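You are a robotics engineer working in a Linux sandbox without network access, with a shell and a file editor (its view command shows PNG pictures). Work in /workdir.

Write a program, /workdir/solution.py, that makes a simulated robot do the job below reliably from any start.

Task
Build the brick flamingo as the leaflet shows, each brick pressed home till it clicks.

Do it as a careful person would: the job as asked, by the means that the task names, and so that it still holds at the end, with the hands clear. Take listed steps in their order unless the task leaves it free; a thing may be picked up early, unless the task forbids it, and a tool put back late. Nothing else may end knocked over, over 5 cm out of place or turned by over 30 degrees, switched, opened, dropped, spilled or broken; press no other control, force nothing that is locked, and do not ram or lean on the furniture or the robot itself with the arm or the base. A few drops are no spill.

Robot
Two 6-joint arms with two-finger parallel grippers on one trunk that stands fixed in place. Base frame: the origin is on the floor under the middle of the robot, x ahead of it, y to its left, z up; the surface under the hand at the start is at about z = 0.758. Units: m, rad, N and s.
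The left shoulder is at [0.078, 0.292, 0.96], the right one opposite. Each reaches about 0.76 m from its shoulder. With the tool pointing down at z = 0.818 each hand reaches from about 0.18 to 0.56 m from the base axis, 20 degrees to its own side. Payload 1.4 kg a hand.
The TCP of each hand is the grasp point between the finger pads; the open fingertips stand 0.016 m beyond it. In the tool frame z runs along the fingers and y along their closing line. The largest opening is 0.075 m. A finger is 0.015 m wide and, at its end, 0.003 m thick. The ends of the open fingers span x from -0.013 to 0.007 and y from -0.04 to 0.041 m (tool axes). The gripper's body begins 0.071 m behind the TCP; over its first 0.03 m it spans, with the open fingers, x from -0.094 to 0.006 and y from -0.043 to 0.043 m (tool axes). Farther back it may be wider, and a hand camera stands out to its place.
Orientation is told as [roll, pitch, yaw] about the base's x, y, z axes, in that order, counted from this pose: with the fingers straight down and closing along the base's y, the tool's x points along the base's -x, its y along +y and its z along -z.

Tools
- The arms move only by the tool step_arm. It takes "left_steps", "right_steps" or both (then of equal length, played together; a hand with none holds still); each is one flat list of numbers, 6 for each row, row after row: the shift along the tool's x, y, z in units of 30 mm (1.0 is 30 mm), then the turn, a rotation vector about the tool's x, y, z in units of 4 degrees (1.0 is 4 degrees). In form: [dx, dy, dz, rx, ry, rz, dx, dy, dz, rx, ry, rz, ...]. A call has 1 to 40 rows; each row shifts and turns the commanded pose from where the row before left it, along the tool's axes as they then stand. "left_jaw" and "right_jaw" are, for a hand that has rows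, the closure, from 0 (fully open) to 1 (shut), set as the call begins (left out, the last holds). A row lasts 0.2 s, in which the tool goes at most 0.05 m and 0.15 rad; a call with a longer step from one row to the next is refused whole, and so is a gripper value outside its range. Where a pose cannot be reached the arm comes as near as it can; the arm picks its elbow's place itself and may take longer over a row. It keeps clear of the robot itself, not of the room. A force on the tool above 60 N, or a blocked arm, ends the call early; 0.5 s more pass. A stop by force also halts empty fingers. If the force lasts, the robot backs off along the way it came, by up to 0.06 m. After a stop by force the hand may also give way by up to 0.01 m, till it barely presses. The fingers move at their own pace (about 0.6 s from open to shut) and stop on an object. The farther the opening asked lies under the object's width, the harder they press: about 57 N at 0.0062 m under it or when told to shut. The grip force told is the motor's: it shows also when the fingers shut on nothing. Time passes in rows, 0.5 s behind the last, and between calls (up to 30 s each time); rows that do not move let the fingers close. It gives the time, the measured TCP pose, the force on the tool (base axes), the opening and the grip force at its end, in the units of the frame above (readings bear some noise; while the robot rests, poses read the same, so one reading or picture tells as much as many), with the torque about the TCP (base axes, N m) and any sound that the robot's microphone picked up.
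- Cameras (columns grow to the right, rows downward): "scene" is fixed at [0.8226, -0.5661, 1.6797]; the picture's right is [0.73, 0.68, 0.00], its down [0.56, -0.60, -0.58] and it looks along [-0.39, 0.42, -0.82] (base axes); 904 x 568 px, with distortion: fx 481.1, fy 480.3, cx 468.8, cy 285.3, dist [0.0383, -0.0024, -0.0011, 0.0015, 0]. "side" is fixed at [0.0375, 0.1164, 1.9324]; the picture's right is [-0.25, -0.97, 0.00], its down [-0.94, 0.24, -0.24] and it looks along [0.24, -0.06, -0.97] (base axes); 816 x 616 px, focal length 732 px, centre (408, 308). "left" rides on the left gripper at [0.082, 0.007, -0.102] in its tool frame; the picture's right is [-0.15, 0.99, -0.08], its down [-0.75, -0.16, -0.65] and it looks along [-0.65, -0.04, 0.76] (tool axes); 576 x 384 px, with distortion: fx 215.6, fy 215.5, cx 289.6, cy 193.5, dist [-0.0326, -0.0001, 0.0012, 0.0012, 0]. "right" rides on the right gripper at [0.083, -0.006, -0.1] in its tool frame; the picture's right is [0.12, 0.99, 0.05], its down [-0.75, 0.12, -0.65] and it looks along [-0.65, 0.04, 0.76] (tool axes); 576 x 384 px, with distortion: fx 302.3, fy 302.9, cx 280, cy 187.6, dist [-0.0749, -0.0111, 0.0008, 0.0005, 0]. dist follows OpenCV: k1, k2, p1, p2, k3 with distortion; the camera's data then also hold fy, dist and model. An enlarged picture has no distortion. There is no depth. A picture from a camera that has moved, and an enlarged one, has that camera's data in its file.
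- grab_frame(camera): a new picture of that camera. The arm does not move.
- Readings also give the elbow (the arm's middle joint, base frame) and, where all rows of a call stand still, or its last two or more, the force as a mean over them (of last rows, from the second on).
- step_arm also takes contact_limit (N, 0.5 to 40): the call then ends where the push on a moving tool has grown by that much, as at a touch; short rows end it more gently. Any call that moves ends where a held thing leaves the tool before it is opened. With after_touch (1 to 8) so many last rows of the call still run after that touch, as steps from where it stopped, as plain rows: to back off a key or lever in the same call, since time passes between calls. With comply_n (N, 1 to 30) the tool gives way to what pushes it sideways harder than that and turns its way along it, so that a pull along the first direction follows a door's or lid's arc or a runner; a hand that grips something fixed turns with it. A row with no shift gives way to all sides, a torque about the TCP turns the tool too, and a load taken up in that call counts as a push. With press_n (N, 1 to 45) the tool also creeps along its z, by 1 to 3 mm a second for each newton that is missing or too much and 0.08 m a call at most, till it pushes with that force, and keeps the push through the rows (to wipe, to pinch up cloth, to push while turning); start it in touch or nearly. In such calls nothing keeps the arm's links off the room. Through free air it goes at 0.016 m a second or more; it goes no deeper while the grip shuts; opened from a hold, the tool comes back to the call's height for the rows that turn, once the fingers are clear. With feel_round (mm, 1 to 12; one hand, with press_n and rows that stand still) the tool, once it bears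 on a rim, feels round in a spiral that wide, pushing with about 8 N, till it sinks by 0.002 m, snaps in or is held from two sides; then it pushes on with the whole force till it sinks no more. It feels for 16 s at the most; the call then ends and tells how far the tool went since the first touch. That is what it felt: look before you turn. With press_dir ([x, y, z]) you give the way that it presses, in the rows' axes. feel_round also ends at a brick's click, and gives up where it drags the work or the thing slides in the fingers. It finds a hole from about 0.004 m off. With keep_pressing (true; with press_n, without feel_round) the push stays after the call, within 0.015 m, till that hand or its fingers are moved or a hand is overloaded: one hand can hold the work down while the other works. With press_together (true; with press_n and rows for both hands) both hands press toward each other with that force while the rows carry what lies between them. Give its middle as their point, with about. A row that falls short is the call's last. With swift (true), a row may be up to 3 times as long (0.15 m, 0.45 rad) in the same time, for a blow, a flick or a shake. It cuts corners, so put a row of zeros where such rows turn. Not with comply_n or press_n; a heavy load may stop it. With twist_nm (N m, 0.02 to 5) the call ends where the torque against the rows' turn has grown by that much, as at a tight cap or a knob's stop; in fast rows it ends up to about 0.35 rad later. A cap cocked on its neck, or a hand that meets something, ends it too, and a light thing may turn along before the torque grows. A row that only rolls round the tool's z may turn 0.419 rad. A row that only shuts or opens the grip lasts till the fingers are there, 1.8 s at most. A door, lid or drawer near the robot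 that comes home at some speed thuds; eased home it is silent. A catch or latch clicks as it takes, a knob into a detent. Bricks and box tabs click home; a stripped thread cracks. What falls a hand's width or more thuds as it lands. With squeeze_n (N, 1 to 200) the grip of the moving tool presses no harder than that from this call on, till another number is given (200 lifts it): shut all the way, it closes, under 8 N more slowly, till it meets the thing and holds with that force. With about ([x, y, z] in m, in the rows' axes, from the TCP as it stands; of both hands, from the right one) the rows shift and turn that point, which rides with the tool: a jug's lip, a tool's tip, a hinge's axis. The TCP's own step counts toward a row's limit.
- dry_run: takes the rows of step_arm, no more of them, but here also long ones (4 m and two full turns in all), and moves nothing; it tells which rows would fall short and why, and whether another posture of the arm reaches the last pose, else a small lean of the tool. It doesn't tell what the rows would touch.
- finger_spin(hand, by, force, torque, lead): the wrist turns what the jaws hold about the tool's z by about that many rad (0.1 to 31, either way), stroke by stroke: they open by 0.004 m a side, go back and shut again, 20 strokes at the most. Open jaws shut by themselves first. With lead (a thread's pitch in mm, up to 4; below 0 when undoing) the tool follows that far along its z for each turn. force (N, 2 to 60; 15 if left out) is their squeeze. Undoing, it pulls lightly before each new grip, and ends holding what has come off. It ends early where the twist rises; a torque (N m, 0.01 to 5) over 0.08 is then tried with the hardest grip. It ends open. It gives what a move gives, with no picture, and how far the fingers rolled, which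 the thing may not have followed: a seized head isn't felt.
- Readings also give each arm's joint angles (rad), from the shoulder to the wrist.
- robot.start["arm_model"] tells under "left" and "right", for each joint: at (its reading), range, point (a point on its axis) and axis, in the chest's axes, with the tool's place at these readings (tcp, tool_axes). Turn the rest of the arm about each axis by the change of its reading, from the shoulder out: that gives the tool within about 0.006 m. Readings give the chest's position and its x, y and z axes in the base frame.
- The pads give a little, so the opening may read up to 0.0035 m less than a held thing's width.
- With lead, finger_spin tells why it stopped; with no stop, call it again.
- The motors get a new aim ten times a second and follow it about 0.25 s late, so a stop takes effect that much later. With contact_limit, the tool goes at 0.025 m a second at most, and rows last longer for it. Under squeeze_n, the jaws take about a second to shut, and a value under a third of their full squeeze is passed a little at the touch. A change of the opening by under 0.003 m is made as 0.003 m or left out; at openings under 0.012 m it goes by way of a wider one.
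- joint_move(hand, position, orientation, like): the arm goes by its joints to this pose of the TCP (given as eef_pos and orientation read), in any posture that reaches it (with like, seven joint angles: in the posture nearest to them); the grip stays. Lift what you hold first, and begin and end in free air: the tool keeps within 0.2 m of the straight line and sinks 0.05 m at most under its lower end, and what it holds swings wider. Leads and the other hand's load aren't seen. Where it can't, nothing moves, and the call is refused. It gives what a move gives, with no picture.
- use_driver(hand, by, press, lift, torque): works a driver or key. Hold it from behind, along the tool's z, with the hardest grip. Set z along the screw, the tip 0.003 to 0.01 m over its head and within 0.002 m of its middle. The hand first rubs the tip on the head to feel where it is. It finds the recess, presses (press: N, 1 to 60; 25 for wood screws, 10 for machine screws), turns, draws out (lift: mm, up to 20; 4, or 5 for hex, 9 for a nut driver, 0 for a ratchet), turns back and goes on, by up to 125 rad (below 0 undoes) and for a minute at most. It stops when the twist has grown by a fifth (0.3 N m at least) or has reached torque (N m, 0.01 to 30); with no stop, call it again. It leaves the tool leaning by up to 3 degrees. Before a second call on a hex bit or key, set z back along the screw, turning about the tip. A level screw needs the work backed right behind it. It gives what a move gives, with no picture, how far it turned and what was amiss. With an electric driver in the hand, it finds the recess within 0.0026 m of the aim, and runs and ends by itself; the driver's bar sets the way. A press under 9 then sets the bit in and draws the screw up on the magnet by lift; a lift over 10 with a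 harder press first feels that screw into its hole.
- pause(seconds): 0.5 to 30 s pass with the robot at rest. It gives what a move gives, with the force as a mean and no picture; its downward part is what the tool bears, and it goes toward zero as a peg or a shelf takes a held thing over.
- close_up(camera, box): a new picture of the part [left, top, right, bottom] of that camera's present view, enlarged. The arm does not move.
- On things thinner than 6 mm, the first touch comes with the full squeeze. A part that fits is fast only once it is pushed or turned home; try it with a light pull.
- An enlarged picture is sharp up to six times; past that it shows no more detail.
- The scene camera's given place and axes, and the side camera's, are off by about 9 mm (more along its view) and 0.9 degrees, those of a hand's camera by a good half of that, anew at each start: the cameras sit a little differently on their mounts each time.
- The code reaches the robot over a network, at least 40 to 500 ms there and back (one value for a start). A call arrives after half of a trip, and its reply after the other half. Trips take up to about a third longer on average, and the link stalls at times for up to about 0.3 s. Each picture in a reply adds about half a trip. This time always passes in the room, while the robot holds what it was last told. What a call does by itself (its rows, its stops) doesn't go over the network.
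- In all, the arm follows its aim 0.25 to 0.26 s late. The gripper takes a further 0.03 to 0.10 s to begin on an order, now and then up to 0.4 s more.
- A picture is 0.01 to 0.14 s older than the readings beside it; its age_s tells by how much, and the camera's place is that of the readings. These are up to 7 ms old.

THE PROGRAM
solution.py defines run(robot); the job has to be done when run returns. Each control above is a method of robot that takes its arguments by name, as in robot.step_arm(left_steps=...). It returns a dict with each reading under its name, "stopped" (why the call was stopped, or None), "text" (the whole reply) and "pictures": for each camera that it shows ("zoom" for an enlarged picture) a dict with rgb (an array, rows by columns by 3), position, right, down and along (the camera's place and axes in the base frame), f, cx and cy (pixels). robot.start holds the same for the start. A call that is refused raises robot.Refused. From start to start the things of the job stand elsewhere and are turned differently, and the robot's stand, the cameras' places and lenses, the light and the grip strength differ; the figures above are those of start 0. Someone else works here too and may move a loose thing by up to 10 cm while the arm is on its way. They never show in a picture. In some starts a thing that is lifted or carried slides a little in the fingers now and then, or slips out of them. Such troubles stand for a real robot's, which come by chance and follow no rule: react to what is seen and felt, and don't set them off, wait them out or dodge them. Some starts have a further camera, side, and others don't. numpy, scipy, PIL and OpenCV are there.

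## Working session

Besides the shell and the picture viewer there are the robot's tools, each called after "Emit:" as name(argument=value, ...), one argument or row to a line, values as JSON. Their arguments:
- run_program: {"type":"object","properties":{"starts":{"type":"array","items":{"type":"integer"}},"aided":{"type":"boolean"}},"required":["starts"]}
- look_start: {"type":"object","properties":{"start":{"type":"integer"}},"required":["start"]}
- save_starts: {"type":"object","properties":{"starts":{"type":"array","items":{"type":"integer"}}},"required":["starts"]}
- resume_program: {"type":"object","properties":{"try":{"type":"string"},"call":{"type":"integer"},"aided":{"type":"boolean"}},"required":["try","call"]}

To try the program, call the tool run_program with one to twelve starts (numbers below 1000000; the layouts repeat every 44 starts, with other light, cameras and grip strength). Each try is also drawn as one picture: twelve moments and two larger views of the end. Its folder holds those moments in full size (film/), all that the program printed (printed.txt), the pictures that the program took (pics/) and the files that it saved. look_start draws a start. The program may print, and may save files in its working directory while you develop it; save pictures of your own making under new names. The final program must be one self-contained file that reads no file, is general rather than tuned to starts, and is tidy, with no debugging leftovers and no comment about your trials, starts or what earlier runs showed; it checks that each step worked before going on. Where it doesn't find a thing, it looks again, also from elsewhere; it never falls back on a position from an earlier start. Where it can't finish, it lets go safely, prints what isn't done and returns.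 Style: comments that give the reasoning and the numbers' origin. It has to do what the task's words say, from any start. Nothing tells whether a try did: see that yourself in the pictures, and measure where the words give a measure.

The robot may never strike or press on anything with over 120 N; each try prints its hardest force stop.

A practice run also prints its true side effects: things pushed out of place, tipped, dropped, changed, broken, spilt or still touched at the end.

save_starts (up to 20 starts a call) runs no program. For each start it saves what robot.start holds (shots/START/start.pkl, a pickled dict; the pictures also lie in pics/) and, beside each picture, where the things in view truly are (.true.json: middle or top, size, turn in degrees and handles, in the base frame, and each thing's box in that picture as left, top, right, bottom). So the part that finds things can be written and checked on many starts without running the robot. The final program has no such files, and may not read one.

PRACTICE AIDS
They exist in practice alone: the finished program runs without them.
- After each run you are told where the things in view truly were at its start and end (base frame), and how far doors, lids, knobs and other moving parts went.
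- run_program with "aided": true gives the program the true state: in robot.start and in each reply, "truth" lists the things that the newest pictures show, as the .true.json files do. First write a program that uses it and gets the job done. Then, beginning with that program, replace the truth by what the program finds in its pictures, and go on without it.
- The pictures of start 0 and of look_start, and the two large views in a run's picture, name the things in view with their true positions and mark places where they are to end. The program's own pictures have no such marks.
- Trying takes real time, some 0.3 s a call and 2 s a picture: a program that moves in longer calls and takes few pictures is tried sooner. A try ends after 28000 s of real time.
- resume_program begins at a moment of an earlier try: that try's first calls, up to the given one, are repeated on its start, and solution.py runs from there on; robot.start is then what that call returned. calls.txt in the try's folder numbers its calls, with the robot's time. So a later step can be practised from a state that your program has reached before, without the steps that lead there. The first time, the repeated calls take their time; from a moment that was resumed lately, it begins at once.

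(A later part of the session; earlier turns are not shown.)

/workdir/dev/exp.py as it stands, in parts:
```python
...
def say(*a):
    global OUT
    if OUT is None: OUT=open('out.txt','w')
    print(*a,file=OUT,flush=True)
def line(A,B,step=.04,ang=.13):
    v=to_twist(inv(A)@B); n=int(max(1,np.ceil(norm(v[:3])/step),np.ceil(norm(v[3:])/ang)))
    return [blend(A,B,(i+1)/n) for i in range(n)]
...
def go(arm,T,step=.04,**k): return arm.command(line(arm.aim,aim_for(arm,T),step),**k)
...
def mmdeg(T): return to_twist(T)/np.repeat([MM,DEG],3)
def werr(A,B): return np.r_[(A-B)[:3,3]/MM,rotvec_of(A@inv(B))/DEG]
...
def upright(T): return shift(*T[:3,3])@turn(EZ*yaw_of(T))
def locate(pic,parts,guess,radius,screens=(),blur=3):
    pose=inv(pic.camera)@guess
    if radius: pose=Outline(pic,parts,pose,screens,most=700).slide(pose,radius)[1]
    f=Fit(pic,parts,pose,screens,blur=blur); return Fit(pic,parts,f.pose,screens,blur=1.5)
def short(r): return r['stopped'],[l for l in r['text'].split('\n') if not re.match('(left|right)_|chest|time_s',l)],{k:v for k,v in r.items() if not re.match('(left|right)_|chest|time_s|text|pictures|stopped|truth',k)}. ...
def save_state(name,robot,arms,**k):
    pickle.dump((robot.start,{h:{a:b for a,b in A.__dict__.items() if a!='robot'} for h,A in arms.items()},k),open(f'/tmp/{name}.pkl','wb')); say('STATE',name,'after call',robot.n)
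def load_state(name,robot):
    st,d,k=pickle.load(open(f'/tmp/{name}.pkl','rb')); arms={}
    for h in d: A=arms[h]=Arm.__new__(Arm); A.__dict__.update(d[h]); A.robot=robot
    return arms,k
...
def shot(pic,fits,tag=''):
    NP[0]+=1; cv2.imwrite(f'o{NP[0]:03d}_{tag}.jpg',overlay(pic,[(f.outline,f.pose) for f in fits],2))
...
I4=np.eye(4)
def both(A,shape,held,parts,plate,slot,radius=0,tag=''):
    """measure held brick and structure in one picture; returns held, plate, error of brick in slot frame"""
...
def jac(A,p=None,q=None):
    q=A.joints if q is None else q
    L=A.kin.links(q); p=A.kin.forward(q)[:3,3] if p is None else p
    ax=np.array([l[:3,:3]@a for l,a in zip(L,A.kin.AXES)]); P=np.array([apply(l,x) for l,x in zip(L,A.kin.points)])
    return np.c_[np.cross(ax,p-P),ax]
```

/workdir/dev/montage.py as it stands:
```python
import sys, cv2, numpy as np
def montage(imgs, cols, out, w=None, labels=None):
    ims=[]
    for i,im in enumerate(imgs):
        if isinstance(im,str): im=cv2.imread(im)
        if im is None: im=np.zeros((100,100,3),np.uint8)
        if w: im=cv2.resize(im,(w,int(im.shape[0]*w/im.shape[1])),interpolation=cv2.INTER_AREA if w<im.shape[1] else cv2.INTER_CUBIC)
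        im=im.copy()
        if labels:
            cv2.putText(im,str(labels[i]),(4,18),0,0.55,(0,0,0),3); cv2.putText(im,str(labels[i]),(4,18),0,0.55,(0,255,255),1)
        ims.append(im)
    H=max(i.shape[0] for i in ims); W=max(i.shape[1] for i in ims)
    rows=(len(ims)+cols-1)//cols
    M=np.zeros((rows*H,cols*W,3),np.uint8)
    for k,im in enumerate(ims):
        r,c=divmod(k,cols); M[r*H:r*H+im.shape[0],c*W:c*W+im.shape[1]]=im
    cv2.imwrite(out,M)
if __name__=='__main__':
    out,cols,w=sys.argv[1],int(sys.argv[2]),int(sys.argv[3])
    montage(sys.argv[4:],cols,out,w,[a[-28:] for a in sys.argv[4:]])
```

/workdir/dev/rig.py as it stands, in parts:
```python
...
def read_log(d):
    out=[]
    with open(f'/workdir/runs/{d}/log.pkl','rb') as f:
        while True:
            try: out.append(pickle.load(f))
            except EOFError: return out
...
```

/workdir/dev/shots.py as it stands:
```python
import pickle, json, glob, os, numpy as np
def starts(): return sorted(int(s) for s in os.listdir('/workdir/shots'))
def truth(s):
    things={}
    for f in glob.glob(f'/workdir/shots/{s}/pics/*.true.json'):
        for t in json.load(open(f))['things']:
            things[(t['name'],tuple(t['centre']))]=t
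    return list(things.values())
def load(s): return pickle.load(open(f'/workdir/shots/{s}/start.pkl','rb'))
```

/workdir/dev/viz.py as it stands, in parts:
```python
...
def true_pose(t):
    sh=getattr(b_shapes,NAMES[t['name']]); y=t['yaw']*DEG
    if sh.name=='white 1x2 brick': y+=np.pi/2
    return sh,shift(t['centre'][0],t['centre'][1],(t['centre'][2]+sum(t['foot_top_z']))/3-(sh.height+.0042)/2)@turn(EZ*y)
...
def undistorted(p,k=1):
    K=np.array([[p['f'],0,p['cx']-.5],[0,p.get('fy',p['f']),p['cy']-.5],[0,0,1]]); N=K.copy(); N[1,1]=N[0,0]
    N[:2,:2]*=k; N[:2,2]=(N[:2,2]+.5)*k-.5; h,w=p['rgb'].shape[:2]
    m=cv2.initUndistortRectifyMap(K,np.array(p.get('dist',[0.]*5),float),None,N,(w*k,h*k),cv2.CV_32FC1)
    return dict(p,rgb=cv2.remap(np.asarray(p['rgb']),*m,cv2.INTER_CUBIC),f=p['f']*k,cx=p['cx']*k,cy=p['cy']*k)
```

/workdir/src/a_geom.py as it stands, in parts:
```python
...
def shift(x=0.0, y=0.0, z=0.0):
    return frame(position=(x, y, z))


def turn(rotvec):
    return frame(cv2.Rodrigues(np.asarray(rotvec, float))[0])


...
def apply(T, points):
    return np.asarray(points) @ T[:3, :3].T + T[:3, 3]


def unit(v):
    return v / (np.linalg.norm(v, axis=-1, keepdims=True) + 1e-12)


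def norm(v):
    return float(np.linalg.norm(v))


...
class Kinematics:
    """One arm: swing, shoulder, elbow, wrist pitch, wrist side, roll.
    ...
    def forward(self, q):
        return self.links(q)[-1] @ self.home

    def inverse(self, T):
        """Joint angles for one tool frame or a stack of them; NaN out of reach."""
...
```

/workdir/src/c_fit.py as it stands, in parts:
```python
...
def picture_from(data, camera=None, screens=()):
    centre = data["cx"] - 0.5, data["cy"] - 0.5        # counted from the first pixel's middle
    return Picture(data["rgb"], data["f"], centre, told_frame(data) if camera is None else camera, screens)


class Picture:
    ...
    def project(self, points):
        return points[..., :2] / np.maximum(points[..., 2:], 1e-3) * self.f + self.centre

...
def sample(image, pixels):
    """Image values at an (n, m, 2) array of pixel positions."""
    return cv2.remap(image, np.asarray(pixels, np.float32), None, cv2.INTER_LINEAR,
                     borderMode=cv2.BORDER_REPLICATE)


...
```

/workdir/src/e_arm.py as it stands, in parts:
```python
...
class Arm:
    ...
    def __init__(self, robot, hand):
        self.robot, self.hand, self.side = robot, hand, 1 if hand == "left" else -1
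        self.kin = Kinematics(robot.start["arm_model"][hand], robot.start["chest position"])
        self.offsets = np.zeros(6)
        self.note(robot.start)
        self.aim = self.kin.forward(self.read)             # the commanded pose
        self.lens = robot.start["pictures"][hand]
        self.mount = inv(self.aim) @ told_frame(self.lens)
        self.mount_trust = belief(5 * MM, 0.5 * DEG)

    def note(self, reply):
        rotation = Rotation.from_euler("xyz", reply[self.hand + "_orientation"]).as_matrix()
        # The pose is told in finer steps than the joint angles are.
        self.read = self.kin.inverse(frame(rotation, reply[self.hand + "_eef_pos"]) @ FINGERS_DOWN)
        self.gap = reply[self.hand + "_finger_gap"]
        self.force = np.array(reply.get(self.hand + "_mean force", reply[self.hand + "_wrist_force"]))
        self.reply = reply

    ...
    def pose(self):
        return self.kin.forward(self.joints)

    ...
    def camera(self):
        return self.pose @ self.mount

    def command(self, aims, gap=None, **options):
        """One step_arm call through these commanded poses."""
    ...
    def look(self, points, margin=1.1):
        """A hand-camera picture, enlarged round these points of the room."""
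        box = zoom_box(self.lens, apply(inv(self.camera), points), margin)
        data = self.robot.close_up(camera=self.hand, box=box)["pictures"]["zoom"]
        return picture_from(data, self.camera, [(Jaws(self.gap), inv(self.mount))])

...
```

```bash
cd /workdir && python - <<'EOF'
import sys; sys.path.insert(0,'dev')
from exp import *
L=[r for n,k,r in read_log('013_start9') if n=='step_arm']
arms,k=load_state('s9c',None); A=arms['left']
q0=None
for r in L[1:47:1]:
    A.note(r); J=np.array(r['left_joint angles'])[[0,1,3,4,5,6]]; P=np.r_[r['left_eef_pos'],r['left_orientation']]
    if q0 is None: q0,J0,P0=A.read,J,P
    print(((A.read-q0)*1000).round(1),((J-J0)*1000).round().astype(int),((P-P0)*1000).round(1))
EOF
```

```text
[0. 0. 0. 0. 0. 0.] [0 0 0 0 0 0] [0. 0. 0. 0. 0. 0.]
[-1.3  1.7 -5.  17.  -0.9 -0.7] [ 0  0 -4 16  0  0] [ -2.5   1.3   1.  -11.    8.   -2. ]
[-0.8 -0.7 -1.4 13.  -1.1 -1.2] [ 0  0 -4 14  0  0] [-2.2  1.3  1.1 -9.   6.  -2. ]
[-0.8 -0.7 -1.4 13.  -1.1 -1.2] [ 0  0 -4 16  0  0] [-2.2  1.3  1.1 -9.   6.  -2. ]
[-1.3  0.2 -2.7 14.6  0.4 -0.6] [ 0  0 -4 16  2  0] [-2.3  1.4  1.1 -9.   8.  -2. ]
[-2.5  1.6 -5.  16.9 -0.9 -1.5] [ 1  0 -4 16  2  0] [ -2.8   0.9   1.  -11.    8.   -4. ]
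[-1.5  0.3 -3.2 14.3 -0.4 -0.5] [ 0  0 -4 14  2  0] [-2.3  1.1  1.1 -9.   7.  -2. ]
[-0.3  1.3 -4.2 22.3 -1.8 -1.6] [ 0  0 -4 23  0  0] [ -3.4   2.5   1.2 -16.   11.   -2. ]
[-0.   1.3 -4.3 22.3 -1.8 -1.9] [ 0  0 -4 23  0  0] [ -3.3   2.6   1.2 -16.   11.   -2. ]
[-0.4 -0.1 -1.7 19.7 -0.5 -1.5] [ 0  0 -4 23  0  0] [ -3.2   2.6   1.2 -14.   11.   -2. ]
[-1.3  1.2 -5.3 20.5 -0.7 -0.6] [ 1  0 -4 19  2  0] [ -3.    1.8   1.4 -13.   10.   -2. ]
[ 0.   0.4 -2.  18.8 -1.3 -2. ] [ 0  2 -4 21  2  0] [ -3.    2.5   1.  -14.   10.   -2. ]
[-0.5 -0.1 -1.9 18.5 -0.6 -1.4] [ 0  0 -4 19  2  0] [ -3.    2.3   1.2 -13.   10.   -2. ]
[ 0.1  0.7 -3.2 18.9 -0.6 -2. ] [ 0  0 -4 19  2  0] [ -2.7   2.4   1.1 -13.   10.   -2. ]
[-0.5  0.7 -3.  18.8 -0.6 -1.4] [ 0  0 -4 19  2  0] [ -2.9   2.2   1.1 -13.   10.   -2. ]
[-1.7 -0.9 -1.3  4.4 -0.5 -0.3] [ 1  0 -4  7  2  0] [-0.9 -0.3  0.8 -2.   1.  -2. ]
[-1.6 -1.2 -0.7  4.1 -0.5 -0.5] [ 1  0 -4  7  2  0] [-0.9 -0.2  0.8 -2.   1.  -2. ]
[-1.5  1.3 -4.5  8.2 -0.3 -0.5] [ 1  0 -4  7  2  0] [-1.   0.   0.7 -4.   3.  -2. ]
[-0.8 -0.6 -1.4  4.2 -0.5 -1.2] [ 0  0 -4  7  2  0] [-0.6  0.   0.7 -2.   1.  -2. ]
[-0.8 -0.6 -1.4  4.2 -0.5 -1.2] [ 0  0 -4  7  2  0] [-0.6  0.   0.7 -2.   1.  -2. ]
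[ 1.2 -0.7 -9.1  3.4  0.2 -1.2] [ -2   0 -12   5   2   0] [ 1.9 -0.9  2.3  5.  -4.   0. ]
[ -1.4   0.8 -11.8   4.7   0.2  -0.6] [  1   0 -12   5   2   0] [ 1.4 -2.   2.3  5.  -4.  -2. ]
[-0.9 -0.1 -7.6 -5.7 -0.4 -1.1] [ 0  0 -9 -5  2  0] [ 2.5 -2.8  1.4 10.  -9.  -2. ]
[-0.2  0.3 -8.1 -3.7  0.4  0.3] [ 0  2 -9 -4  2  0] [ 2.4 -2.2  1.4  9.  -7.   0. ]
[-0.5 -1.6 -5.4 -6.5 -0.4 -1.5] [ 0  0 -9 -4  2  0] [ 2.4 -2.5  1.5 10.  -9.  -2. ]
[ -0.9   1.7 -11.2   0.9   2.1  -1. ] [  1   2 -11   0   4   2] [ 2.2 -2.   1.7  8.  -4.  -2. ]
[ -0.6   1.8 -14.    0.7   1.9  -1.3] [  0   0 -12   0   4   0] [ 2.9 -2.5  2.2 10.  -6.  -2. ]
[ -0.6   1.7 -14.2   1.    1.9  -1.3] [  0   0 -12   0   4   0] [ 2.9 -2.5  2.3 10.  -6.  -2. ]
[  0.7   2.1 -14.9   1.3   1.9  -0.6] [  0   0 -12   0   4   0] [ 3.3 -2.1  2.3 10.  -6.   0. ]
[  0.7   2.1 -14.9   1.3   1.9  -0.6] [  0   0 -12   0   4   0] [ 3.3 -2.1  2.3 10.  -6.   0. ]
[ -0.5   0.5 -11.9   0.7  10.5  -1.2] [  1   0 -12   2  14   0] [ 3.6 -1.1  2.6 15.   1.  -2. ]
[ -0.5   0.5 -11.9   0.7  10.5  -1.2] [  1   0 -12   2  14   0] [ 3.6 -1.1  2.6 15.   1.  -2. ]
[  0.6   0.1 -11.8   0.8  10.5  -2.2] [  0   0 -12   2  14   0] [ 3.9 -0.7  2.7 15.   1.  -2. ]
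[  1.3   2.5 -16.8   2.8   9.7  -1.9] [ -2   0 -12   0  11   0] [ 4.5 -1.   2.8 15.   0.  -1. ]
[ -1.    0.5 -12.6   0.6   9.7  -0.7] [  1   0 -12   0  12   0] [ 3.5 -1.5  2.7 15.   0.  -2. ]
[ -1.    0.5 -12.6   0.6   9.7  -0.7] [  1   0 -12   0  12   0] [ 3.5 -1.5  2.7 15.   0.  -2. ]
[ -0.2   0.6 -12.7   0.2   7.6  -1.5] [  0   0 -12   0   9   0] [ 3.6 -1.6  2.6 14.  -2.  -2. ]
[ -0.2   0.6 -12.7   0.2   7.6  -1.5] [  0   0 -12   0   9   0] [ 3.6 -1.6  2.6 14.  -2.  -2. ]
[-1.5 -0.9 -9.1 -3.3  6.  -0.3] [  1   0 -12   0   9   0] [ 3.  -2.2  2.3 14.  -4.  -2. ]
[-1.8 -1.  -9.  -3.3  6.  -0. ] [  1   0 -12   0   7   0] [ 2.9 -2.3  2.3 14.  -4.  -2. ]
[-1.8 -1.  -9.  -3.3  6.  -0. ] [  1   0 -12   0   7   0] [ 2.9 -2.3  2.3 14.  -4.  -2. ]
[ -1.9   0.9 -11.9  -0.7   4.7   0.1] [  1   0 -12   0   7   0] [ 2.7 -2.5  2.2 12.  -4.  -2. ]
[ -0.6   0.5 -12.3  -1.9  -5.4  -0.6] [  0   0 -12  -2  -3   0] [  2.3  -3.6   2.1   7.  -13.   -1. ]
[ -0.1   0.3 -11.8  -2.1  -5.4  -1.1] [  0   0 -12  -2  -3   0] [  2.4  -3.4   2.1   7.  -13.   -1. ]
[ -1.6   0.3 -11.9  -2.1  -5.4  -0.7] [  1   0 -12  -2  -3   0] [  2.   -3.9   2.1   7.  -13.   -2. ]
[ -1.6   0.3 -11.9  -2.1  -5.4  -0.7] [  1   0 -12  -2  -3   0] [  2.   -3.9   2.1   7.  -13.   -2. ]
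```

```bash
cd /workdir
cat > solution.py <<'EOF'
import sys; sys.path.insert(0,'/workdir/dev')
from exp import *
def run(robot):
    robot=Log(robot)
    arms,k=load_state('s9c',robot); A=arms['left']; plate=k['plate']; held=k['held']; slot=k['slot']
    sh=ORANGE_ROUND; parts=[(BASE,I4)]
    goal=lambda h,x=0,y=0:plate@slot@shift(x,y,h)@inv(held)
    K=np.array([80,80,80,10,10,10.])
    def aim(h,x,y,F=(0,0,0)):
        q=A.kin.inverse(goal(h,x,y)); return A.kin.forward(q-A.offsets+jac(A,q=q)[:,:3]@((plate@slot)[:3,:3]@F)/K)
    # sliding test
    A.command(line(A.aim,aim(.016,.005,0),.006)+line(aim(.016,.005,0),aim(.0035,.005,0,(0,0,-4)),.003))
    held,_,e=both(A,sh,held,parts,plate,slot,4*MM,'land')
    for f in(.5,1,1.5,2,2.5,3):
        A.command([aim(.0035,.005,0,(0,f,-4))]*2); held,plate2,e=both(A,sh,held,parts,plate,slot,7*MM,f'slide{f}')
    A.command(line(A.aim,aim(.016,.005,0),.006)); plate=plate2
    c=np.zeros(2)
    for i in range(14):
        A.command(line(A.aim,aim(.018,*c),.008)+[aim(.018,*c)]+line(aim(.018,*c),aim(.0035,*c,(0,0,-5)),.003))
        held,_,e=both(A,sh,held,parts,plate,slot,4*MM,'land'); say('      ',c/MM,short(A.reply)[1][1:])
        c-=.6*e[:2,3]
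        if e[2,3]<1*MM: break
EOF
```

```text
(no output)
```

Emit:
resume_program(
  try="011_start9",
  call=40,
)

```text
start 9: the program ran to its end; ended at 114 s after 43 calls; force stops 0; side effects: flamingo is still touched; picture: runs/014_start9/film.png
truly, at the start (base frame, m): light blue base plate middle [0.412, 0.054, 0.767], turned -94.0 degrees; light green two-by-two building plate middle [0.375, 0.296, 0.772], turned 152.0 degrees; orange round brick middle [0.329, 0.317, 0.778], turned -146.0 degrees; orange round brick middle [0.238, 0.269, 0.773], turned 121.0 degrees; orange round brick middle [0.281, -0.427, 0.773], turned 144.0 degrees; orange round brick middle [0.481, -0.064, 0.773], turned -72.0 degrees; pink two-by-six brick middle [0.451, 0.268, 0.778], turned 105.0 degrees; pink two-by-four brick middle [0.462, -0.314, 0.778], turned 180.0 degrees; white two-by-two sloped brick middle [0.532, 0.346, 0.773], turned -149.0 degrees; pink round brick middle [0.241, 0.473, 0.773], turned -93.0 degrees; red two-by-two sloped brick middle [0.386, -0.234, 0.778], turned -90.0 degrees; pink round brick middle [0.463, -0.138, 0.778], turned 24.0 degrees; pink two-by-three brick middle [0.32, -0.062, 0.773], turned -2.0 degrees; white one-by-two brick middle [0.357, 0.227, 0.778], turned 79.0 degrees; black two-by-two sloped brick middle [0.259, 0.083, 0.773], turned 175.0 degrees; pink two-by-two building plate middle [0.262, -0.006, 0.767], turned 39.0 degrees
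truly, at the end (base frame, m): light blue base plate middle [0.413, 0.05, 0.767], turned -94.0 degrees; light green two-by-two building plate middle [0.375, 0.296, 0.772], turned 152.0 degrees; orange round brick middle [0.412, 0.034, 0.783], turned 86.0 degrees; orange round brick middle [0.238, 0.269, 0.773], turned 121.0 degrees; orange round brick middle [0.281, -0.427, 0.773], turned 144.0 degrees; orange round brick middle [0.481, -0.064, 0.773], turned -72.0 degrees; pink two-by-six brick middle [0.451, 0.268, 0.778], turned 105.0 degrees; pink two-by-four brick middle [0.462, -0.314, 0.778], turned 180.0 degrees; white two-by-two sloped brick middle [0.532, 0.346, 0.773], turned -149.0 degrees; pink round brick middle [0.241, 0.473, 0.773], turned -93.0 degrees; red two-by-two sloped brick middle [0.386, -0.234, 0.778], turned -90.0 degrees; pink round brick middle [0.463, -0.138, 0.778], turned 24.0 degrees; pink two-by-three brick middle [0.32, -0.062, 0.773], turned -2.0 degrees; white one-by-two brick middle [0.357, 0.227, 0.778], turned 79.0 degrees; black two-by-two sloped brick middle [0.259, 0.083, 0.773], turned 175.0 degrees; pink two-by-two building plate middle [0.262, -0.006, 0.767], turned 39.0 degrees
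```

```bash
cd /workdir && d=$(ls -d runs/*/ | tail -1); sed 's/slip \[[^]]*\]//' $d/out.txt
```

```text
  land scores 0.78 0.89 err [ 5.2  -3.71  3.66 -0.5  -0.67  0.35]  plate [-1.   -1.72 -0.35 -0.11  0.09 -0.31] F [ 1.1 -0.6  4.4]
  slide0.5 scores 0.80 0.88 err [ 5.18 -3.7   3.62 -0.49 -0.6   0.33]  plate [-1.23 -2.17 -0.51 -0.21  0.12 -0.31] F [-0.2  0.4  4.3]
  slide1 scores 0.78 0.88 err [ 5.17 -3.71  3.63 -0.35 -0.56  0.27]  plate [-1.2  -3.09 -0.36 -0.18  0.09 -0.32] F [-0.1  0.   5.2]
  slide1.5 scores 0.78 0.89 err [ 5.1  -3.69  3.53 -0.09 -0.24  0.09]  plate [-0.57 -5.27 -0.15 -0.34  0.14 -0.23] F [ 4.  -1.9  4.4]
  slide2 scores 0.78 0.89 err [ 5.08 -3.68  3.48  0.18 -0.    0.14]  plate [-0.08 -6.77 -0.42 -0.34  0.19 -0.22] F [ 2.6 -0.5  4.6]
  slide2.5 scores 0.79 0.88 err [ 5.11 -3.66  3.46  0.21 -0.03 -0.08]  plate [-0.45 -7.58 -0.22 -0.31  0.19 -0.28] F [-0.8  1.9  3.8]
  slide3 scores 0.80 0.89 err [ 5.13 12.41  3.52  0.35  0.19 -0.16]  plate [ 0.64  6.51 -0.67 -0.42  0.27 -0.28] F [1.1 0.7 3.5]
  land scores 0.77 0.85 err [ 3.24  4.4   3.52  0.2  -0.44 -0.29]  plate [ 1.84  2.98  0.24  0.3  -0.16  0.34] F [ 2.6 -2.8  5.8]
       [0. 0.] []
  land scores 0.76 0.85 err [ 3.07  0.92  3.67  0.22 -0.78 -0.4 ]  plate [ 2.04  2.83 -0.08  0.27 -0.24  0.33] F [ 4.1 -3.2  5.9]
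       [-1.94 -2.64] []
  land scores 0.77 0.86 err [ 0.14  0.79  2.58  0.68 -0.43 -0.06]  plate [ 1.13  2.08  0.07  0.34 -0.1   0.07] F [-0.9  1.5  2.6]
       [-3.78 -3.19] []
  land scores 0.79 0.86 err [ 0.16  0.82  2.45  0.86 -0.51 -0.02]  plate [ 2.29  2.33  0.3   0.38 -0.16  0.06] F [ 2.2 -1.9  3.9]
       [-3.87 -3.67] []
  land scores 0.77 0.85 err [ 0.13  0.81  2.19  0.35 -0.75  0.06]  plate [ 0.92  4.16  0.22  0.3  -0.18 -0.11] F [ 0.7 -1.1  5.4]
       [-3.96 -4.16] []
  land scores 0.77 0.85 err [ 0.14  0.8   2.32  0.8  -0.77 -0.06]  plate [ 1.19  3.64  0.41  0.31 -0.24  0.02] F [ 1.6 -0.7  2.9]
       [-4.04 -4.65] []
  land scores 0.76 0.85 err [ 0.14  0.77  2.39  0.74 -0.56 -0.02]  plate [ 1.04  2.87  0.15  0.4  -0.19 -0.22] F [0.8 0.1 3.3]
       [-4.13 -5.13] []
  land scores 0.77 0.86 err [ 0.15  0.82  2.31  0.43 -0.55  0.  ]  plate [ 1.83  4.75  0.16  0.38 -0.24 -0.09] F [-1.8  2.   2.5]
       [-4.21 -5.59] []
  land scores 0.79 0.85 err [ 0.15  0.82  2.27  0.33 -0.78 -0.04]  plate [ 1.26  5.52  0.09  0.23 -0.24 -0.22] F [ 1.1 -1.   3.2]
       [-4.3  -6.08] []
  land scores 0.75 0.85 err [ 0.14  0.78  2.36  0.61 -0.83  0.01]  plate [ 0.63  5.04  0.35  0.4  -0.24 -0.24] F [-0.4 -0.2  2.6]
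       [-4.39 -6.57] []
  land scores 0.78 0.86 err [ 0.14  0.8   2.39  0.92 -0.67 -0.01]  plate [ 1.96  4.12  0.5   0.41 -0.23 -0.24] F [ 3.2 -2.5  2.7]
       [-4.47 -7.04] []
  land scores 0.78 0.86 err [ 0.14  0.77  2.36  0.46 -0.78 -0.12]  plate [ 1.73  5.51  0.37  0.23 -0.19 -0.22] F [ 3.7 -3.1  4.3]
       [-4.56 -7.53] []
  land scores 0.75 0.86 err [ 0.14  0.85  2.34  0.8  -0.69  0.01]  plate [ 2.44  4.62  0.15  0.31 -0.15 -0.24] F [ 2.4 -2.6  2.4]
       [-4.64 -7.99] []
  land scores 0.77 0.86 err [ 0.14  0.8   2.44  0.79 -0.77 -0.01]  plate [ 1.96  5.57  0.17  0.39 -0.15 -0.52] F [-2.1  1.2  3. ]
       [-4.73 -8.5 ] []
```

```bash
cd /workdir
tail -1 runs/014_start9/calls.txt
cat > solution.py <<'EOF'
import sys; sys.path.insert(0,'/workdir/dev')
from exp import *
def run(robot):
    robot=Log(robot)
    arms,k=load_state('s9c',robot); A=arms['left']; plate=k['plate']; held=k['held']; slot=k['slot']
    sh=ORANGE_ROUND; parts=[(BASE,I4)]
    goal=lambda h,x=0,y=0:upright(plate)@slot@shift(x,y,h)@inv(held)
    K=np.array([80,80,80,10,10,10.])
    def aim(h,x,y,F=(0,0,0)):
        q=A.kin.inverse(goal(h,x,y)); return A.kin.forward(q-A.offsets+jac(A,q=q)[:,:3]@F/K)
    c=np.zeros(2)
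    for i in range(8):
        A.command(line(A.aim,aim(.014,*c),.008)+[aim(.014,*c)])
        held,plate,e=both(A,sh,held,parts,plate,slot,4*MM,'up')
        A.command(line(aim(.014,*c),aim(.0035,*c,(0,0,-5)),.003))
        held,plate,e=both(A,sh,held,parts,plate,slot,4*MM,'land'); say('      ',c/MM,short(A.reply)[1][1:])
        if e[2,3]<3*MM: break
        c-=.8*(e[:2,3]-[0,.0007])
    save_state('s9d',robot,arms,plate=plate,held=held,slot=slot,c=c)
    for F in(8,12,16,20,25,30,36,20,10,2):
        A.command(line(A.aim,aim(.002,*c,(0,0,-F)),.004))
        held,_,e=both(A,sh,held,parts,plate,slot,4*MM,f'F{F}'); say('      ',short(A.reply)[1][1:],short(A.reply)[2])
    p=A.pose; r=A.command([A.aim]*3,gap=.045); say('open',werr(A.pose,p),short(r))
    go(A,goal(.05)); pic=A.look(apply(plate,BASE.corners))
    g=locate(pic,parts+[(sh,slot)],plate,5*MM); f=locate(pic,[(sh,I4)],pic.camera@g.pose@slot,0); g=locate(pic,parts,pic.camera@g.pose,0,[(sh,f.pose)]); shot(pic,[f,g],'end'); say(mmdeg(inv(g.pose@slot)@f.pose))
EOF
```

```text
83 113.9 s close_up
```

Emit:
resume_program(
  try="011_start9",
  call=40,
)

```text
start 9: the program ran to its end; ended at 74 s after 27 calls; force stops 0; side effects: none; picture: runs/015_start9/film.png
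truly, at the start (base frame, m): light blue base plate middle [0.412, 0.054, 0.767], turned -94.0 degrees; light green two-by-two building plate middle [0.375, 0.296, 0.772], turned 152.0 degrees; orange round brick middle [0.329, 0.317, 0.778], turned -146.0 degrees; orange round brick middle [0.238, 0.269, 0.773], turned 121.0 degrees; orange round brick middle [0.281, -0.427, 0.773], turned 144.0 degrees; orange round brick middle [0.481, -0.064, 0.773], turned -72.0 degrees; pink two-by-six brick middle [0.451, 0.268, 0.778], turned 105.0 degrees; pink two-by-four brick middle [0.462, -0.314, 0.778], turned 180.0 degrees; white two-by-two sloped brick middle [0.532, 0.346, 0.773], turned -149.0 degrees; pink round brick middle [0.241, 0.473, 0.773], turned -93.0 degrees; red two-by-two sloped brick middle [0.386, -0.234, 0.778], turned -90.0 degrees; pink round brick middle [0.463, -0.138, 0.778], turned 24.0 degrees; pink two-by-three brick middle [0.32, -0.062, 0.773], turned -2.0 degrees; white one-by-two brick middle [0.357, 0.227, 0.778], turned 79.0 degrees; black two-by-two sloped brick middle [0.259, 0.083, 0.773], turned 175.0 degrees; pink two-by-two building plate middle [0.262, -0.006, 0.767], turned 39.0 degrees
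truly, at the end (base frame, m): light blue base plate middle [0.438, 0.059, 0.767], turned -144.0 degrees; light green two-by-two building plate middle [0.375, 0.296, 0.772], turned 152.0 degrees; orange round brick middle [0.412, 0.04, 0.78], turned 36.0 degrees; orange round brick middle [0.238, 0.269, 0.773], turned 121.0 degrees; orange round brick middle [0.281, -0.427, 0.773], turned 144.0 degrees; orange round brick middle [0.481, -0.064, 0.773], turned -72.0 degrees; pink two-by-six brick middle [0.451, 0.268, 0.778], turned 105.0 degrees; pink two-by-four brick middle [0.462, -0.314, 0.778], turned 180.0 degrees; white two-by-two sloped brick middle [0.532, 0.346, 0.773], turned -149.0 degrees; pink round brick middle [0.241, 0.473, 0.773], turned -93.0 degrees; red two-by-two sloped brick middle [0.386, -0.234, 0.778], turned -90.0 degrees; pink round brick middle [0.463, -0.138, 0.778], turned 24.0 degrees; pink two-by-three brick middle [0.32, -0.062, 0.773], turned -2.0 degrees; white one-by-two brick middle [0.357, 0.227, 0.778], turned 79.0 degrees; black two-by-two sloped brick middle [0.259, 0.083, 0.773], turned 175.0 degrees; pink two-by-two building plate middle [0.262, -0.006, 0.767], turned 39.0 degrees
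```

```bash
cd /workdir && d=$(ls -d runs/*/ | tail -1); sed 's/dict_keys.*z of"//' $d/out.txt | tr -s ' '
```

```text
 up scores 0.79 0.89 err [ 0.93 -1.58 10.57 -0.42 -0.17 0.06] slip [ 0.02 0.02 -0.02 -0.01 -0.05 0.09] plate [-0.49 -0.4 0.59 -0.04 0.07 -0.13] F [-1.8 1.6 -0.2]
 land scores 0.77 0.88 err [0.13 0.75 2.42 0.27 0.11 0.04] slip [ 0.01 0.09 -0.07 0.07 0.04 0.01] plate [-0.24 0.19 -1.1 -0.12 0.11 0.03] F [-1. 1.9 3.8]
 [0. 0.] []
STATE s9d after call 4
 F8 scores 0.77 0.88 err [ 0.13 0.8 2.27 0.18 -0.01 0.04] slip [ 0.01 0.02 -0.04 -0.04 -0.05 -0.01] plate [-0.65 -0.42 -0.57 0.07 0.05 -0.01] F [-1.8 2.3 6.3]
 [] ])
 F12 scores 0.76 0.88 err [ 0.13 0.82 1.78 0.18 -0.11 0.01] slip [ 0. 0.04 -0.01 0.02 -0.1 -0.01] plate [-0.86 -0.25 -0.93 -0. 0.05 0.01] F [ 0.1 -0.7 10.1]
 [] ])
 F16 scores 0.74 0.86 err [ 0.15 0.7 -0.72 0.2 -0.12 -0.02] slip [ 0.04 -0.12 0.13 -0.03 -0.11 -0.03] plate [-1.34 -0.71 -1.27 0.05 0.14 -0.11] F [ 1.1 0. 13.3]
 ['heard: click'] , 'heard'])
 F20 scores 0.73 0.86 err [ 0.16 0.7 -0.71 0.23 -0.07 0. ] slip [-0. 0.01 0. -0.03 -0.03 0.03] plate [-1.49 -0.18 -2.16 0.11 0.33 0.06] F [-2.7 3.4 18.2]
 [] ])
 F25 scores 0.78 0.87 err [ 0.14 0.71 -0.75 0.14 -0.05 -0.04] slip [-0. -0. -0.02 -0.05 0.08 -0.04] plate [-1.2 0.02 -2.76 0.08 0.33 0.01] F [-2.4 2.6 21.2]
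 [] ])
 F30 scores 0.77 0.87 err [ 0.17 0.7 -0.7 0.28 -0.06 -0.1 ] slip [ 0.04 -0.01 0.04 0.07 -0.1 -0.06] plate [-3.44 0.63 -4.47 0.28 0.64 -0.11] F [-0.4 0.9 26.3]
 [] ])
 F36 scores 0.77 0.08 err [ 5.56 -4.62 -11.38 1.01 1.89 0.33] slip [ 0.01 0.06 -0.08 0.01 -0.1 -0.04] plate [ 0.37 -3.59 1.29 1.62 3.18 -0.61] F [ 2.3 -0.3 31.1]
 [] ])
 F20 scores 0.74 0.85 err [ 0.16 0.79 -0.79 0.3 -0.04 -0.1 ] slip [-0.01 0.01 -0.01 -0.03 0.06 0.05] plate [-0.9 0.08 -2.15 0.07 0.19 0.02] F [-1.4 1.2 17.7]
 [] ])
 F10 scores 0.77 0.87 err [ 0.14 0.71 -0.73 0.23 -0.12 -0.1 ] slip [-0.04 -0.07 0.1 -0.02 0.01 0. ] plate [-0.51 0.06 -0.72 0.01 -0.01 0.03] F [ 0.9 -1.6 8.7]
 [] ])
 F2 scores 0.78 0.87 err [ 0.14 0.71 -0.75 0.17 -0.1 -0.07] slip [ 0.02 -0. -0.03 -0.03 0.01 0.02] plate [ 0.11 0.26 0.79 0.04 -0.06 0.02] F [0.3 0.3 1.1]
 [] ])
open [ 0.33 0.47 2.72 0.22 -0.13 0. ] (None, ["left joints allow a turn about the tool's z of: [1.047, -2.967]"], ]))
[ 1.15 -14.14 17.87 -8.29 -9.61 -10.96]
```

```bash
cd /workdir && d=$(ls -d runs/*/ | tail -1); ls $d/film; tail -4 $d/calls.txt; python - <<'EOF'
import sys; sys.path.insert(0,'dev')
from exp import *
L=[(k,r) for n,k,r in read_log('015_start9') if n=='step_arm']
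for k,r in L[-3:]: print({a:np.round(b,2) for a,b in k.items()},r['left_eef_pos'],r['left_orientation'],r['left_finger_gap'],r.get('heard'))
EOF
python dev/montage.py view/m1.png 2 600 $d/o012*.jpg $d/o013*.jpg
```

```text
00_48s.png
01_48s.png
02_53s.png
03_53s.png
04_60s.png
05_60s.png
06_67s.png
07_67s.png
08_73s.png
09_73s.png
10_74s.png
11_74s.png
64 71.6 s close_up
65 73.2 s step_arm
66 74.1 s step_arm
67 74.2 s close_up
{'left_steps': array([-0.01,  0.04, -0.11, -0.1 , -0.01,  0.  , -0.01,  0.04, -0.11, -0.1 , -0.01,  0.  , -0.01,  0.04, -0.11, -0.1 , -0.01,  0.  , -0.01,  0.04, -0.11, -0.1 , -0.01,
        0.  , -0.01,  0.04, -0.11, -0.1 , -0.01,  0.  , -0.01,  0.04, -0.11, -0.1 , -0.01,  0.  , -0.01,  0.04, -0.11, -0.1 , -0.01,  0.  ])} [0.4074, 0.0241, 0.7876] [-0.037, -0.025, -1.602] 0.0308 None
{'left_steps': array([0., 0., 0., 0., 0., 0., 0., 0., 0., 0., 0., 0., 0., 0., 0., 0., 0., 0.]), 'left_jaw': np.float64(0.4)} [0.4077, 0.0246, 0.7903] [-0.035, -0.021, -1.602] 0.0449 None
{'left_steps': array([-0.02, -0.01, -0.9 , -0.08, -0.01,  0.01, -0.02, -0.  , -0.9 , -0.08, -0.01,  0.01])} [0.4042, 0.0278, 0.828] [-0.049, -0.007, -1.602] 0.0449 None
```

View /workdir/view/m1.png

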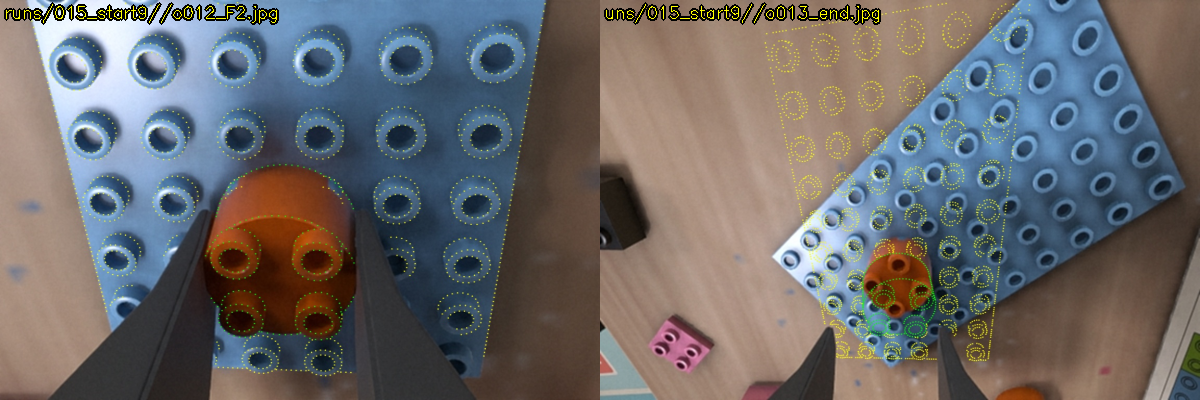

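View /workdir/runs/015_start9/film.png

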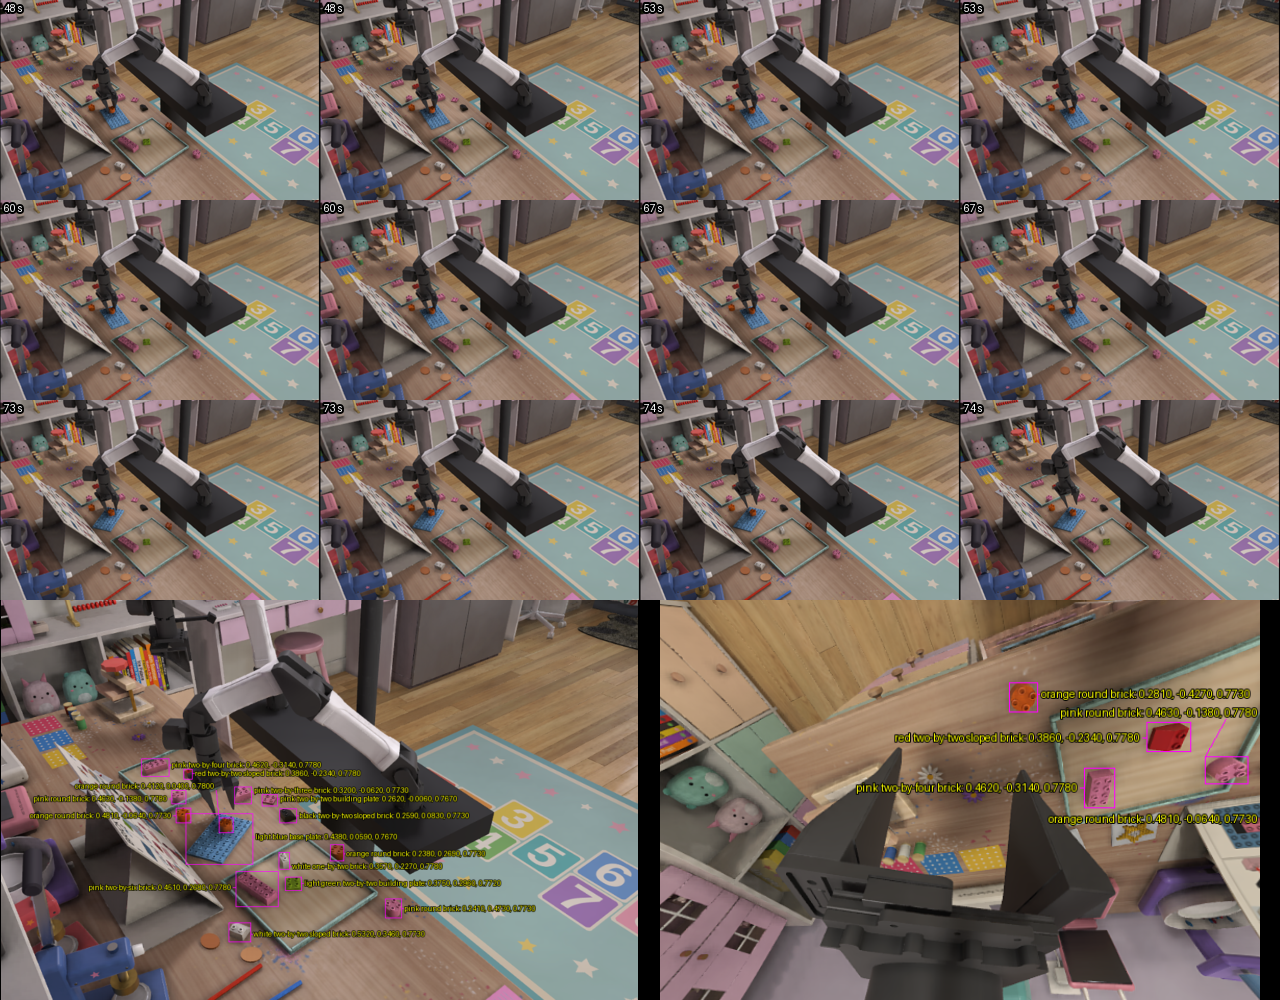

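```bash
cd /workdir
cat > /tmp/j.py <<'EOF'
import sys; sys.path.insert(0,'dev')
from exp import *
import shots
am=shots.load(0)['arm_model']; K={h:Kinematics(am[h],[0,0,.96]) for h in am if h in('left','right')}
k=K['left']; print(k.points,k.limits,k.upper,k.fore,k.fore_angle/DEG,k.wrist_in_tool,k.wrist_drop)
for a,b in((0,44),(1,45),(2,90)):
    A={t['name']:t for t in shots.truth(a)};B={t['name']:t for t in shots.truth(b)}
    print([(A[n]['yaw'],B[n]['yaw'],round(norm(np.subtract(A[n]['centre'],B[n]['centre'])[:2])*1000)) for n in A if n in B and 'round' not in n])
def feas(kin,T,bend=20):
    q=kin.inverse(T); return np.all((q>kin.limits[:,0]+.08)&(q<kin.limits[:,1]-.08),-1)&(q[...,2]+kin.fore_angle>bend*DEG)
def G(k,lean,x=0): return turn(EZ*k*DEG)@shift(x,0,.008)@turn(-EY*lean*DEG)@shift(z=.016)@FINGERS_DOWN
leans=[0,10,-10,20,-20,30,-30,-40,-50]
def best(kin,P,ks,leans=leans,xs=(0,)):
    for l in leans:
        T=np.array([P@G(k,l,x) for k in ks for x in xs])
        if (feas(kin,T)&feas(kin,shift(z=.03)@T,12)).any(): return l
    return None
for s in list(range(34))+[1006]:
    tr=sorted([true_pose(t) for t in shots.truth(s)],key=lambda t:t[0] is not BASE); pl=tr[0][1]; out=[]
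    for h in K:
        o=[]
        for fl in(0,1):
            P=pl@turn(EZ*fl*np.pi)
            o.append([best(K[h],P@shift(*p),(0,180)) for p in((-.064,-.032,.006),(-.032,0,.064),(.048,0,.141),(.032,0,.16))])
        out.append(' '.join('%3s'%('x' if v is None else v) for v in o[0])+' /'+' '.join('%3s'%('x' if v is None else v) for v in o[1]))
    far=[]
    for sh,T in tr[1:]:
        ks=range(0,360,15) if sh.form=='round' else (0,180) if sh is PINK_6 else (0,90,180,270)
        b=[best(K[h],T,ks,xs=(0,.032,-.032) if sh is PINK_6 else (0,)) for h in K]; b=[abs(v) for v in b if v is not None]
        r=min(norm((T[:3,3]-K[h].base)[:2]) for h in K)
        if not b or min(b)>=30: far.append('%s %.2f%s'%(sh.name[:9],r,'' if b else ' X'))
    print(s,pl[:2,3],' | '.join(out),far)
EOF
python /tmp/j.py 2>&1 | grep -v Warn
```

```text
[[0.06 0.3  0.92]
 [0.08 0.3  0.96]
 [0.08 0.3  1.22]
 [0.32 0.3  1.28]
 [0.36 0.3  1.21]
 [0.32 0.3  1.17]] [[-3.02  2.58]
 [-1.54  2.06]
 [-1.54  1.48]
 [-3.11 -0.03]
 [-1.54  1.54]
 [-2.06  2.06]] 0.26399617421470334 0.25225205648319304 76.23858470086094 [-0.04  0.   -0.17] 0.07396580288452892
[(-77.0, -77.0, 0), (69.0, 69.0, 0), (86.0, 86.0, 0), (133.0, 133.0, 0), (20.0, 20.0, 0), (-75.0, -75.0, 0), (170.0, 170.0, 0), (165.0, 165.0, 0), (-156.0, -156.0, 0), (155.0, 155.0, 0)]
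[(-69.0, -69.0, 0), (82.0, 82.0, 0), (-129.0, -129.0, 1), (-25.0, -25.0, 0), (81.0, 81.0, 0), (84.0, 84.0, 0), (153.0, 153.0, 0), (111.0, 111.0, 0), (-160.0, -160.0, 0), (-55.0, -55.0, 0)]
[(-84.0, -84.0, 0), (173.0, 173.0, 0), (-98.0, -98.0, 0), (-77.0, -77.0, 0), (-67.0, -67.0, 0), (86.0, 86.0, 0), (1.0, 1.0, 0), (110.0, 110.0, 0), (146.0, 146.0, 0), (-79.0, -79.0, 0)]
0 [ 0.42 -0.06]   0  10  30  30 / 30  20  20  20 |   0   0   0   0 /  0   0   0 -10 []
1 [0.49 0.04]   0  10  30  30 / 30  20  10  20 | -10 -40   x   x /  x -40   x   x []
2 [ 0.46 -0.13]  10  30   x   x /  x   x  30   x |   0   0   0 -10 /  0   0   0 -10 ['orange ro 0.58', 'pink 2x4  0.59', 'white slo 0.57']
3 [0.49 0.1 ]   0   0  20  20 / 20  10  10  10 |   x   x   x   x /  x   x   x   x ['pink 2x4  0.58', 'white slo 0.59']
4 [0.49 0.19]   0   0 -10 -10 /  0   0   0 -10 |   x   x   x   x /  x   x   x   x ['orange ro 0.69 X', 'pink 2x4  0.58']
5 [0.49 0.03]   0  10  30  30 / 30  20  20  20 |   0 -30   x   x /  x -30 -50   x ['orange ro 0.60', 'pink 2x6  0.60']
6 [0.46 0.03]   0   0  30  30 / 20  20  10  20 |  10 -10 -30 -30 /  0   0 -30 -30 ['orange ro 0.62 X', 'pink 2x3  0.57']
7 [0.46 0.06]   0   0  20 -20 / 20  10   0 -10 |  30  30  30  30 / 10  20   x   x ['black slo 0.58', 'pink 2x2  0.60']
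8 [0.54 0.07]   0  20   x   x /  x  30 -20 -20 |   x   x   x   x /  x   x   x   x ['pink 2x4  0.60']
9 [0.41 0.05]   0   0  10  20 /  0   0   0   0 |  20  20  20  20 /  0  10  30  30 []
10 [0.41 0.16]   0   0  10  10 /  0   0   0   0 |   x -40 -50 -50 /  x -30   x -50 []
11 [0.42 0.03]   0   0 -10 -10 /  0   0   0 -10 |  20  20  10  20 /  0   0  30  30 []
12 [0.46 0.01]   0   0  30  30 / 30  20  10  20 |  10  20 -10 -20 /  0   0   x -30 []
13 [0.36 0.14]   0   0   0   0 /  0   0   0   0 |  30  30  20  30 / 10  20   x   x []
14 [0.39 0.09]   0   0   0  10 /  0   0   0   0 |  20  20  10  20 /  0  10  30  30 []
15 [ 0.5  -0.11] -10 -30   x   x /  x   x -50 -50 |  10  10 -10 -10 /  0   0  30  30 ['pink roun 0.61']
16 [0.57 0.06]   0   x   x   x /  x -50   x   x |   x   x   x   x /  x   x   x   x ['orange ro 0.63 X', 'pink 2x4  0.59', 'red slope 0.60']
17 [0.39 0.04]   0   0  10  20 / 10   0   0  10 |   0   0 -20 -30 /  0   0 -20 -20 []
18 [0.51 0.01]   0  20   x   x /  x  30  30  30 |  30 -20 -40 -40 /-30 -10 -40 -40 ['orange ro 0.59', 'red slope 0.63 X']
19 [0.39 0.08]   0   0  10  10 /  0   0   0   0 |  20  20  20  20 /  0  10  30  30 ['black slo 0.64 X']
20 [ 0.52 -0.  ]   0  30   x   x /  x   x -20 -30 |  30 -30 -30 -30 /-10 -10   x -40 ['pink roun 0.58', 'red slope 0.60', 'pink 2x3  0.63 X']
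21 [ 0.45 -0.13]  10 -20   x   x /  x   x -30 -40 |   0   0   0  10 /  0   0  10  20 []
22 [0.46 0.12]   0   0  20  20 / 10   0   0  10 | -20 -40   x   x /  x -40   x   x ['pink roun 0.60']
23 [0.47 0.11]   0   0 -10 -10 /  0   0   0 -10 |   x   x  30   x / 30  30   x   x ['pink 2x6  0.58', 'pink 2x4  0.58']
24 [ 0.48 -0.1 ]  10  30   x   x /  x   x   x   x |   0  10   0 -10 /  0   0  20  20 ['white slo 0.74 X']
25 [ 0.4  -0.03]   0   0  20  30 / 20  10   0 -10 |   0   0   0  10 /  0   0  20  20 []
26 [0.4  0.08]   0   0  10  10 /  0   0   0   0 |  20  20  20  20 /  0  10  30  30 []
27 [0.38 0.08]   0   0  10  10 /  0   0   0   0 |  20  20  20  20 /  0  10  30  30 []
28 [ 0.5  -0.05]   0  30   x   x /  x   x  30   x |  10  20 -10 -20 /  0   0  30 -40 []
29 [0.4  0.17]   0   0   0   0 /  0   0   0   0 |   x   x  30   x / 20  30   x   x ['orange ro 0.60']
30 [0.44 0.  ]   0   0 -20 -30 /  0   0 -20 -30 |  20  20  10  20 /  0   0  30  30 ['pink 2x4  0.66 X']
31 [0.41 0.17]   0   0   0   0 /  0   0   0   0 |   x   x   x   x /-30   x   x   x ['red slope 0.61']
32 [0.54 0.06]   0 -20 -50   x /  x -20   x   x |   x   x   x   x /  x   x   x   x ['orange ro 0.67 X']
33 [0.51 0.04]   0  10   x   x / 30  30  20  30 | -20   x   x   x /  x   x   x   x ['orange ro 0.62 X', 'pink 2x6  0.66 X', 'white slo 0.58', 'black slo 0.62 X']
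1006 [ 0.43 -0.01]   0   0  30  30 / 20  20  10  20 |   0  10   0 -10 /  0   0  20  30 ['pink 2x2  0.59']
```

```bash
cd /workdir
cat > /tmp/k.py <<'EOF'
import sys; sys.path.insert(0,'dev')
from exp import *
import shots
ims=[];lab=[]
for s in map(int,sys.argv[1:]):
    d=shots.load(s); p=max((d['pictures'][c] for c in('scene','side')),key=lambda p:unit(np.array(p['position'])-[.6,0,.76])[2])
    pic=picture_from(undistorted(p)); tr=[true_pose(t) for t in shots.truth(s)]
    Y,X=np.meshgrid(np.arange(.75,-.75,-.002),np.arange(.95,.1,-.002)); U=pic.project(apply(inv(pic.camera),np.dstack([X,Y,X*0+.77])))
    im=sample(pic.rgb,U)[...,::-1].astype(np.uint8).copy()
    for sh,T in tr:
        if min(np.hypot(T[0,3]-.06,abs(T[1,3])-.3),9)>.61: cv2.circle(im,(int((.75-T[1,3])/.002),int((.95-T[0,3])/.002)),20,(0,255,0),1)
    ims.append(im); lab.append(s)
montage(ims,2,'view/m1.png',labels=lab)
EOF
python /tmp/k.py 4 16 18 19 20 24 32 33
```

```text
(no output)
```

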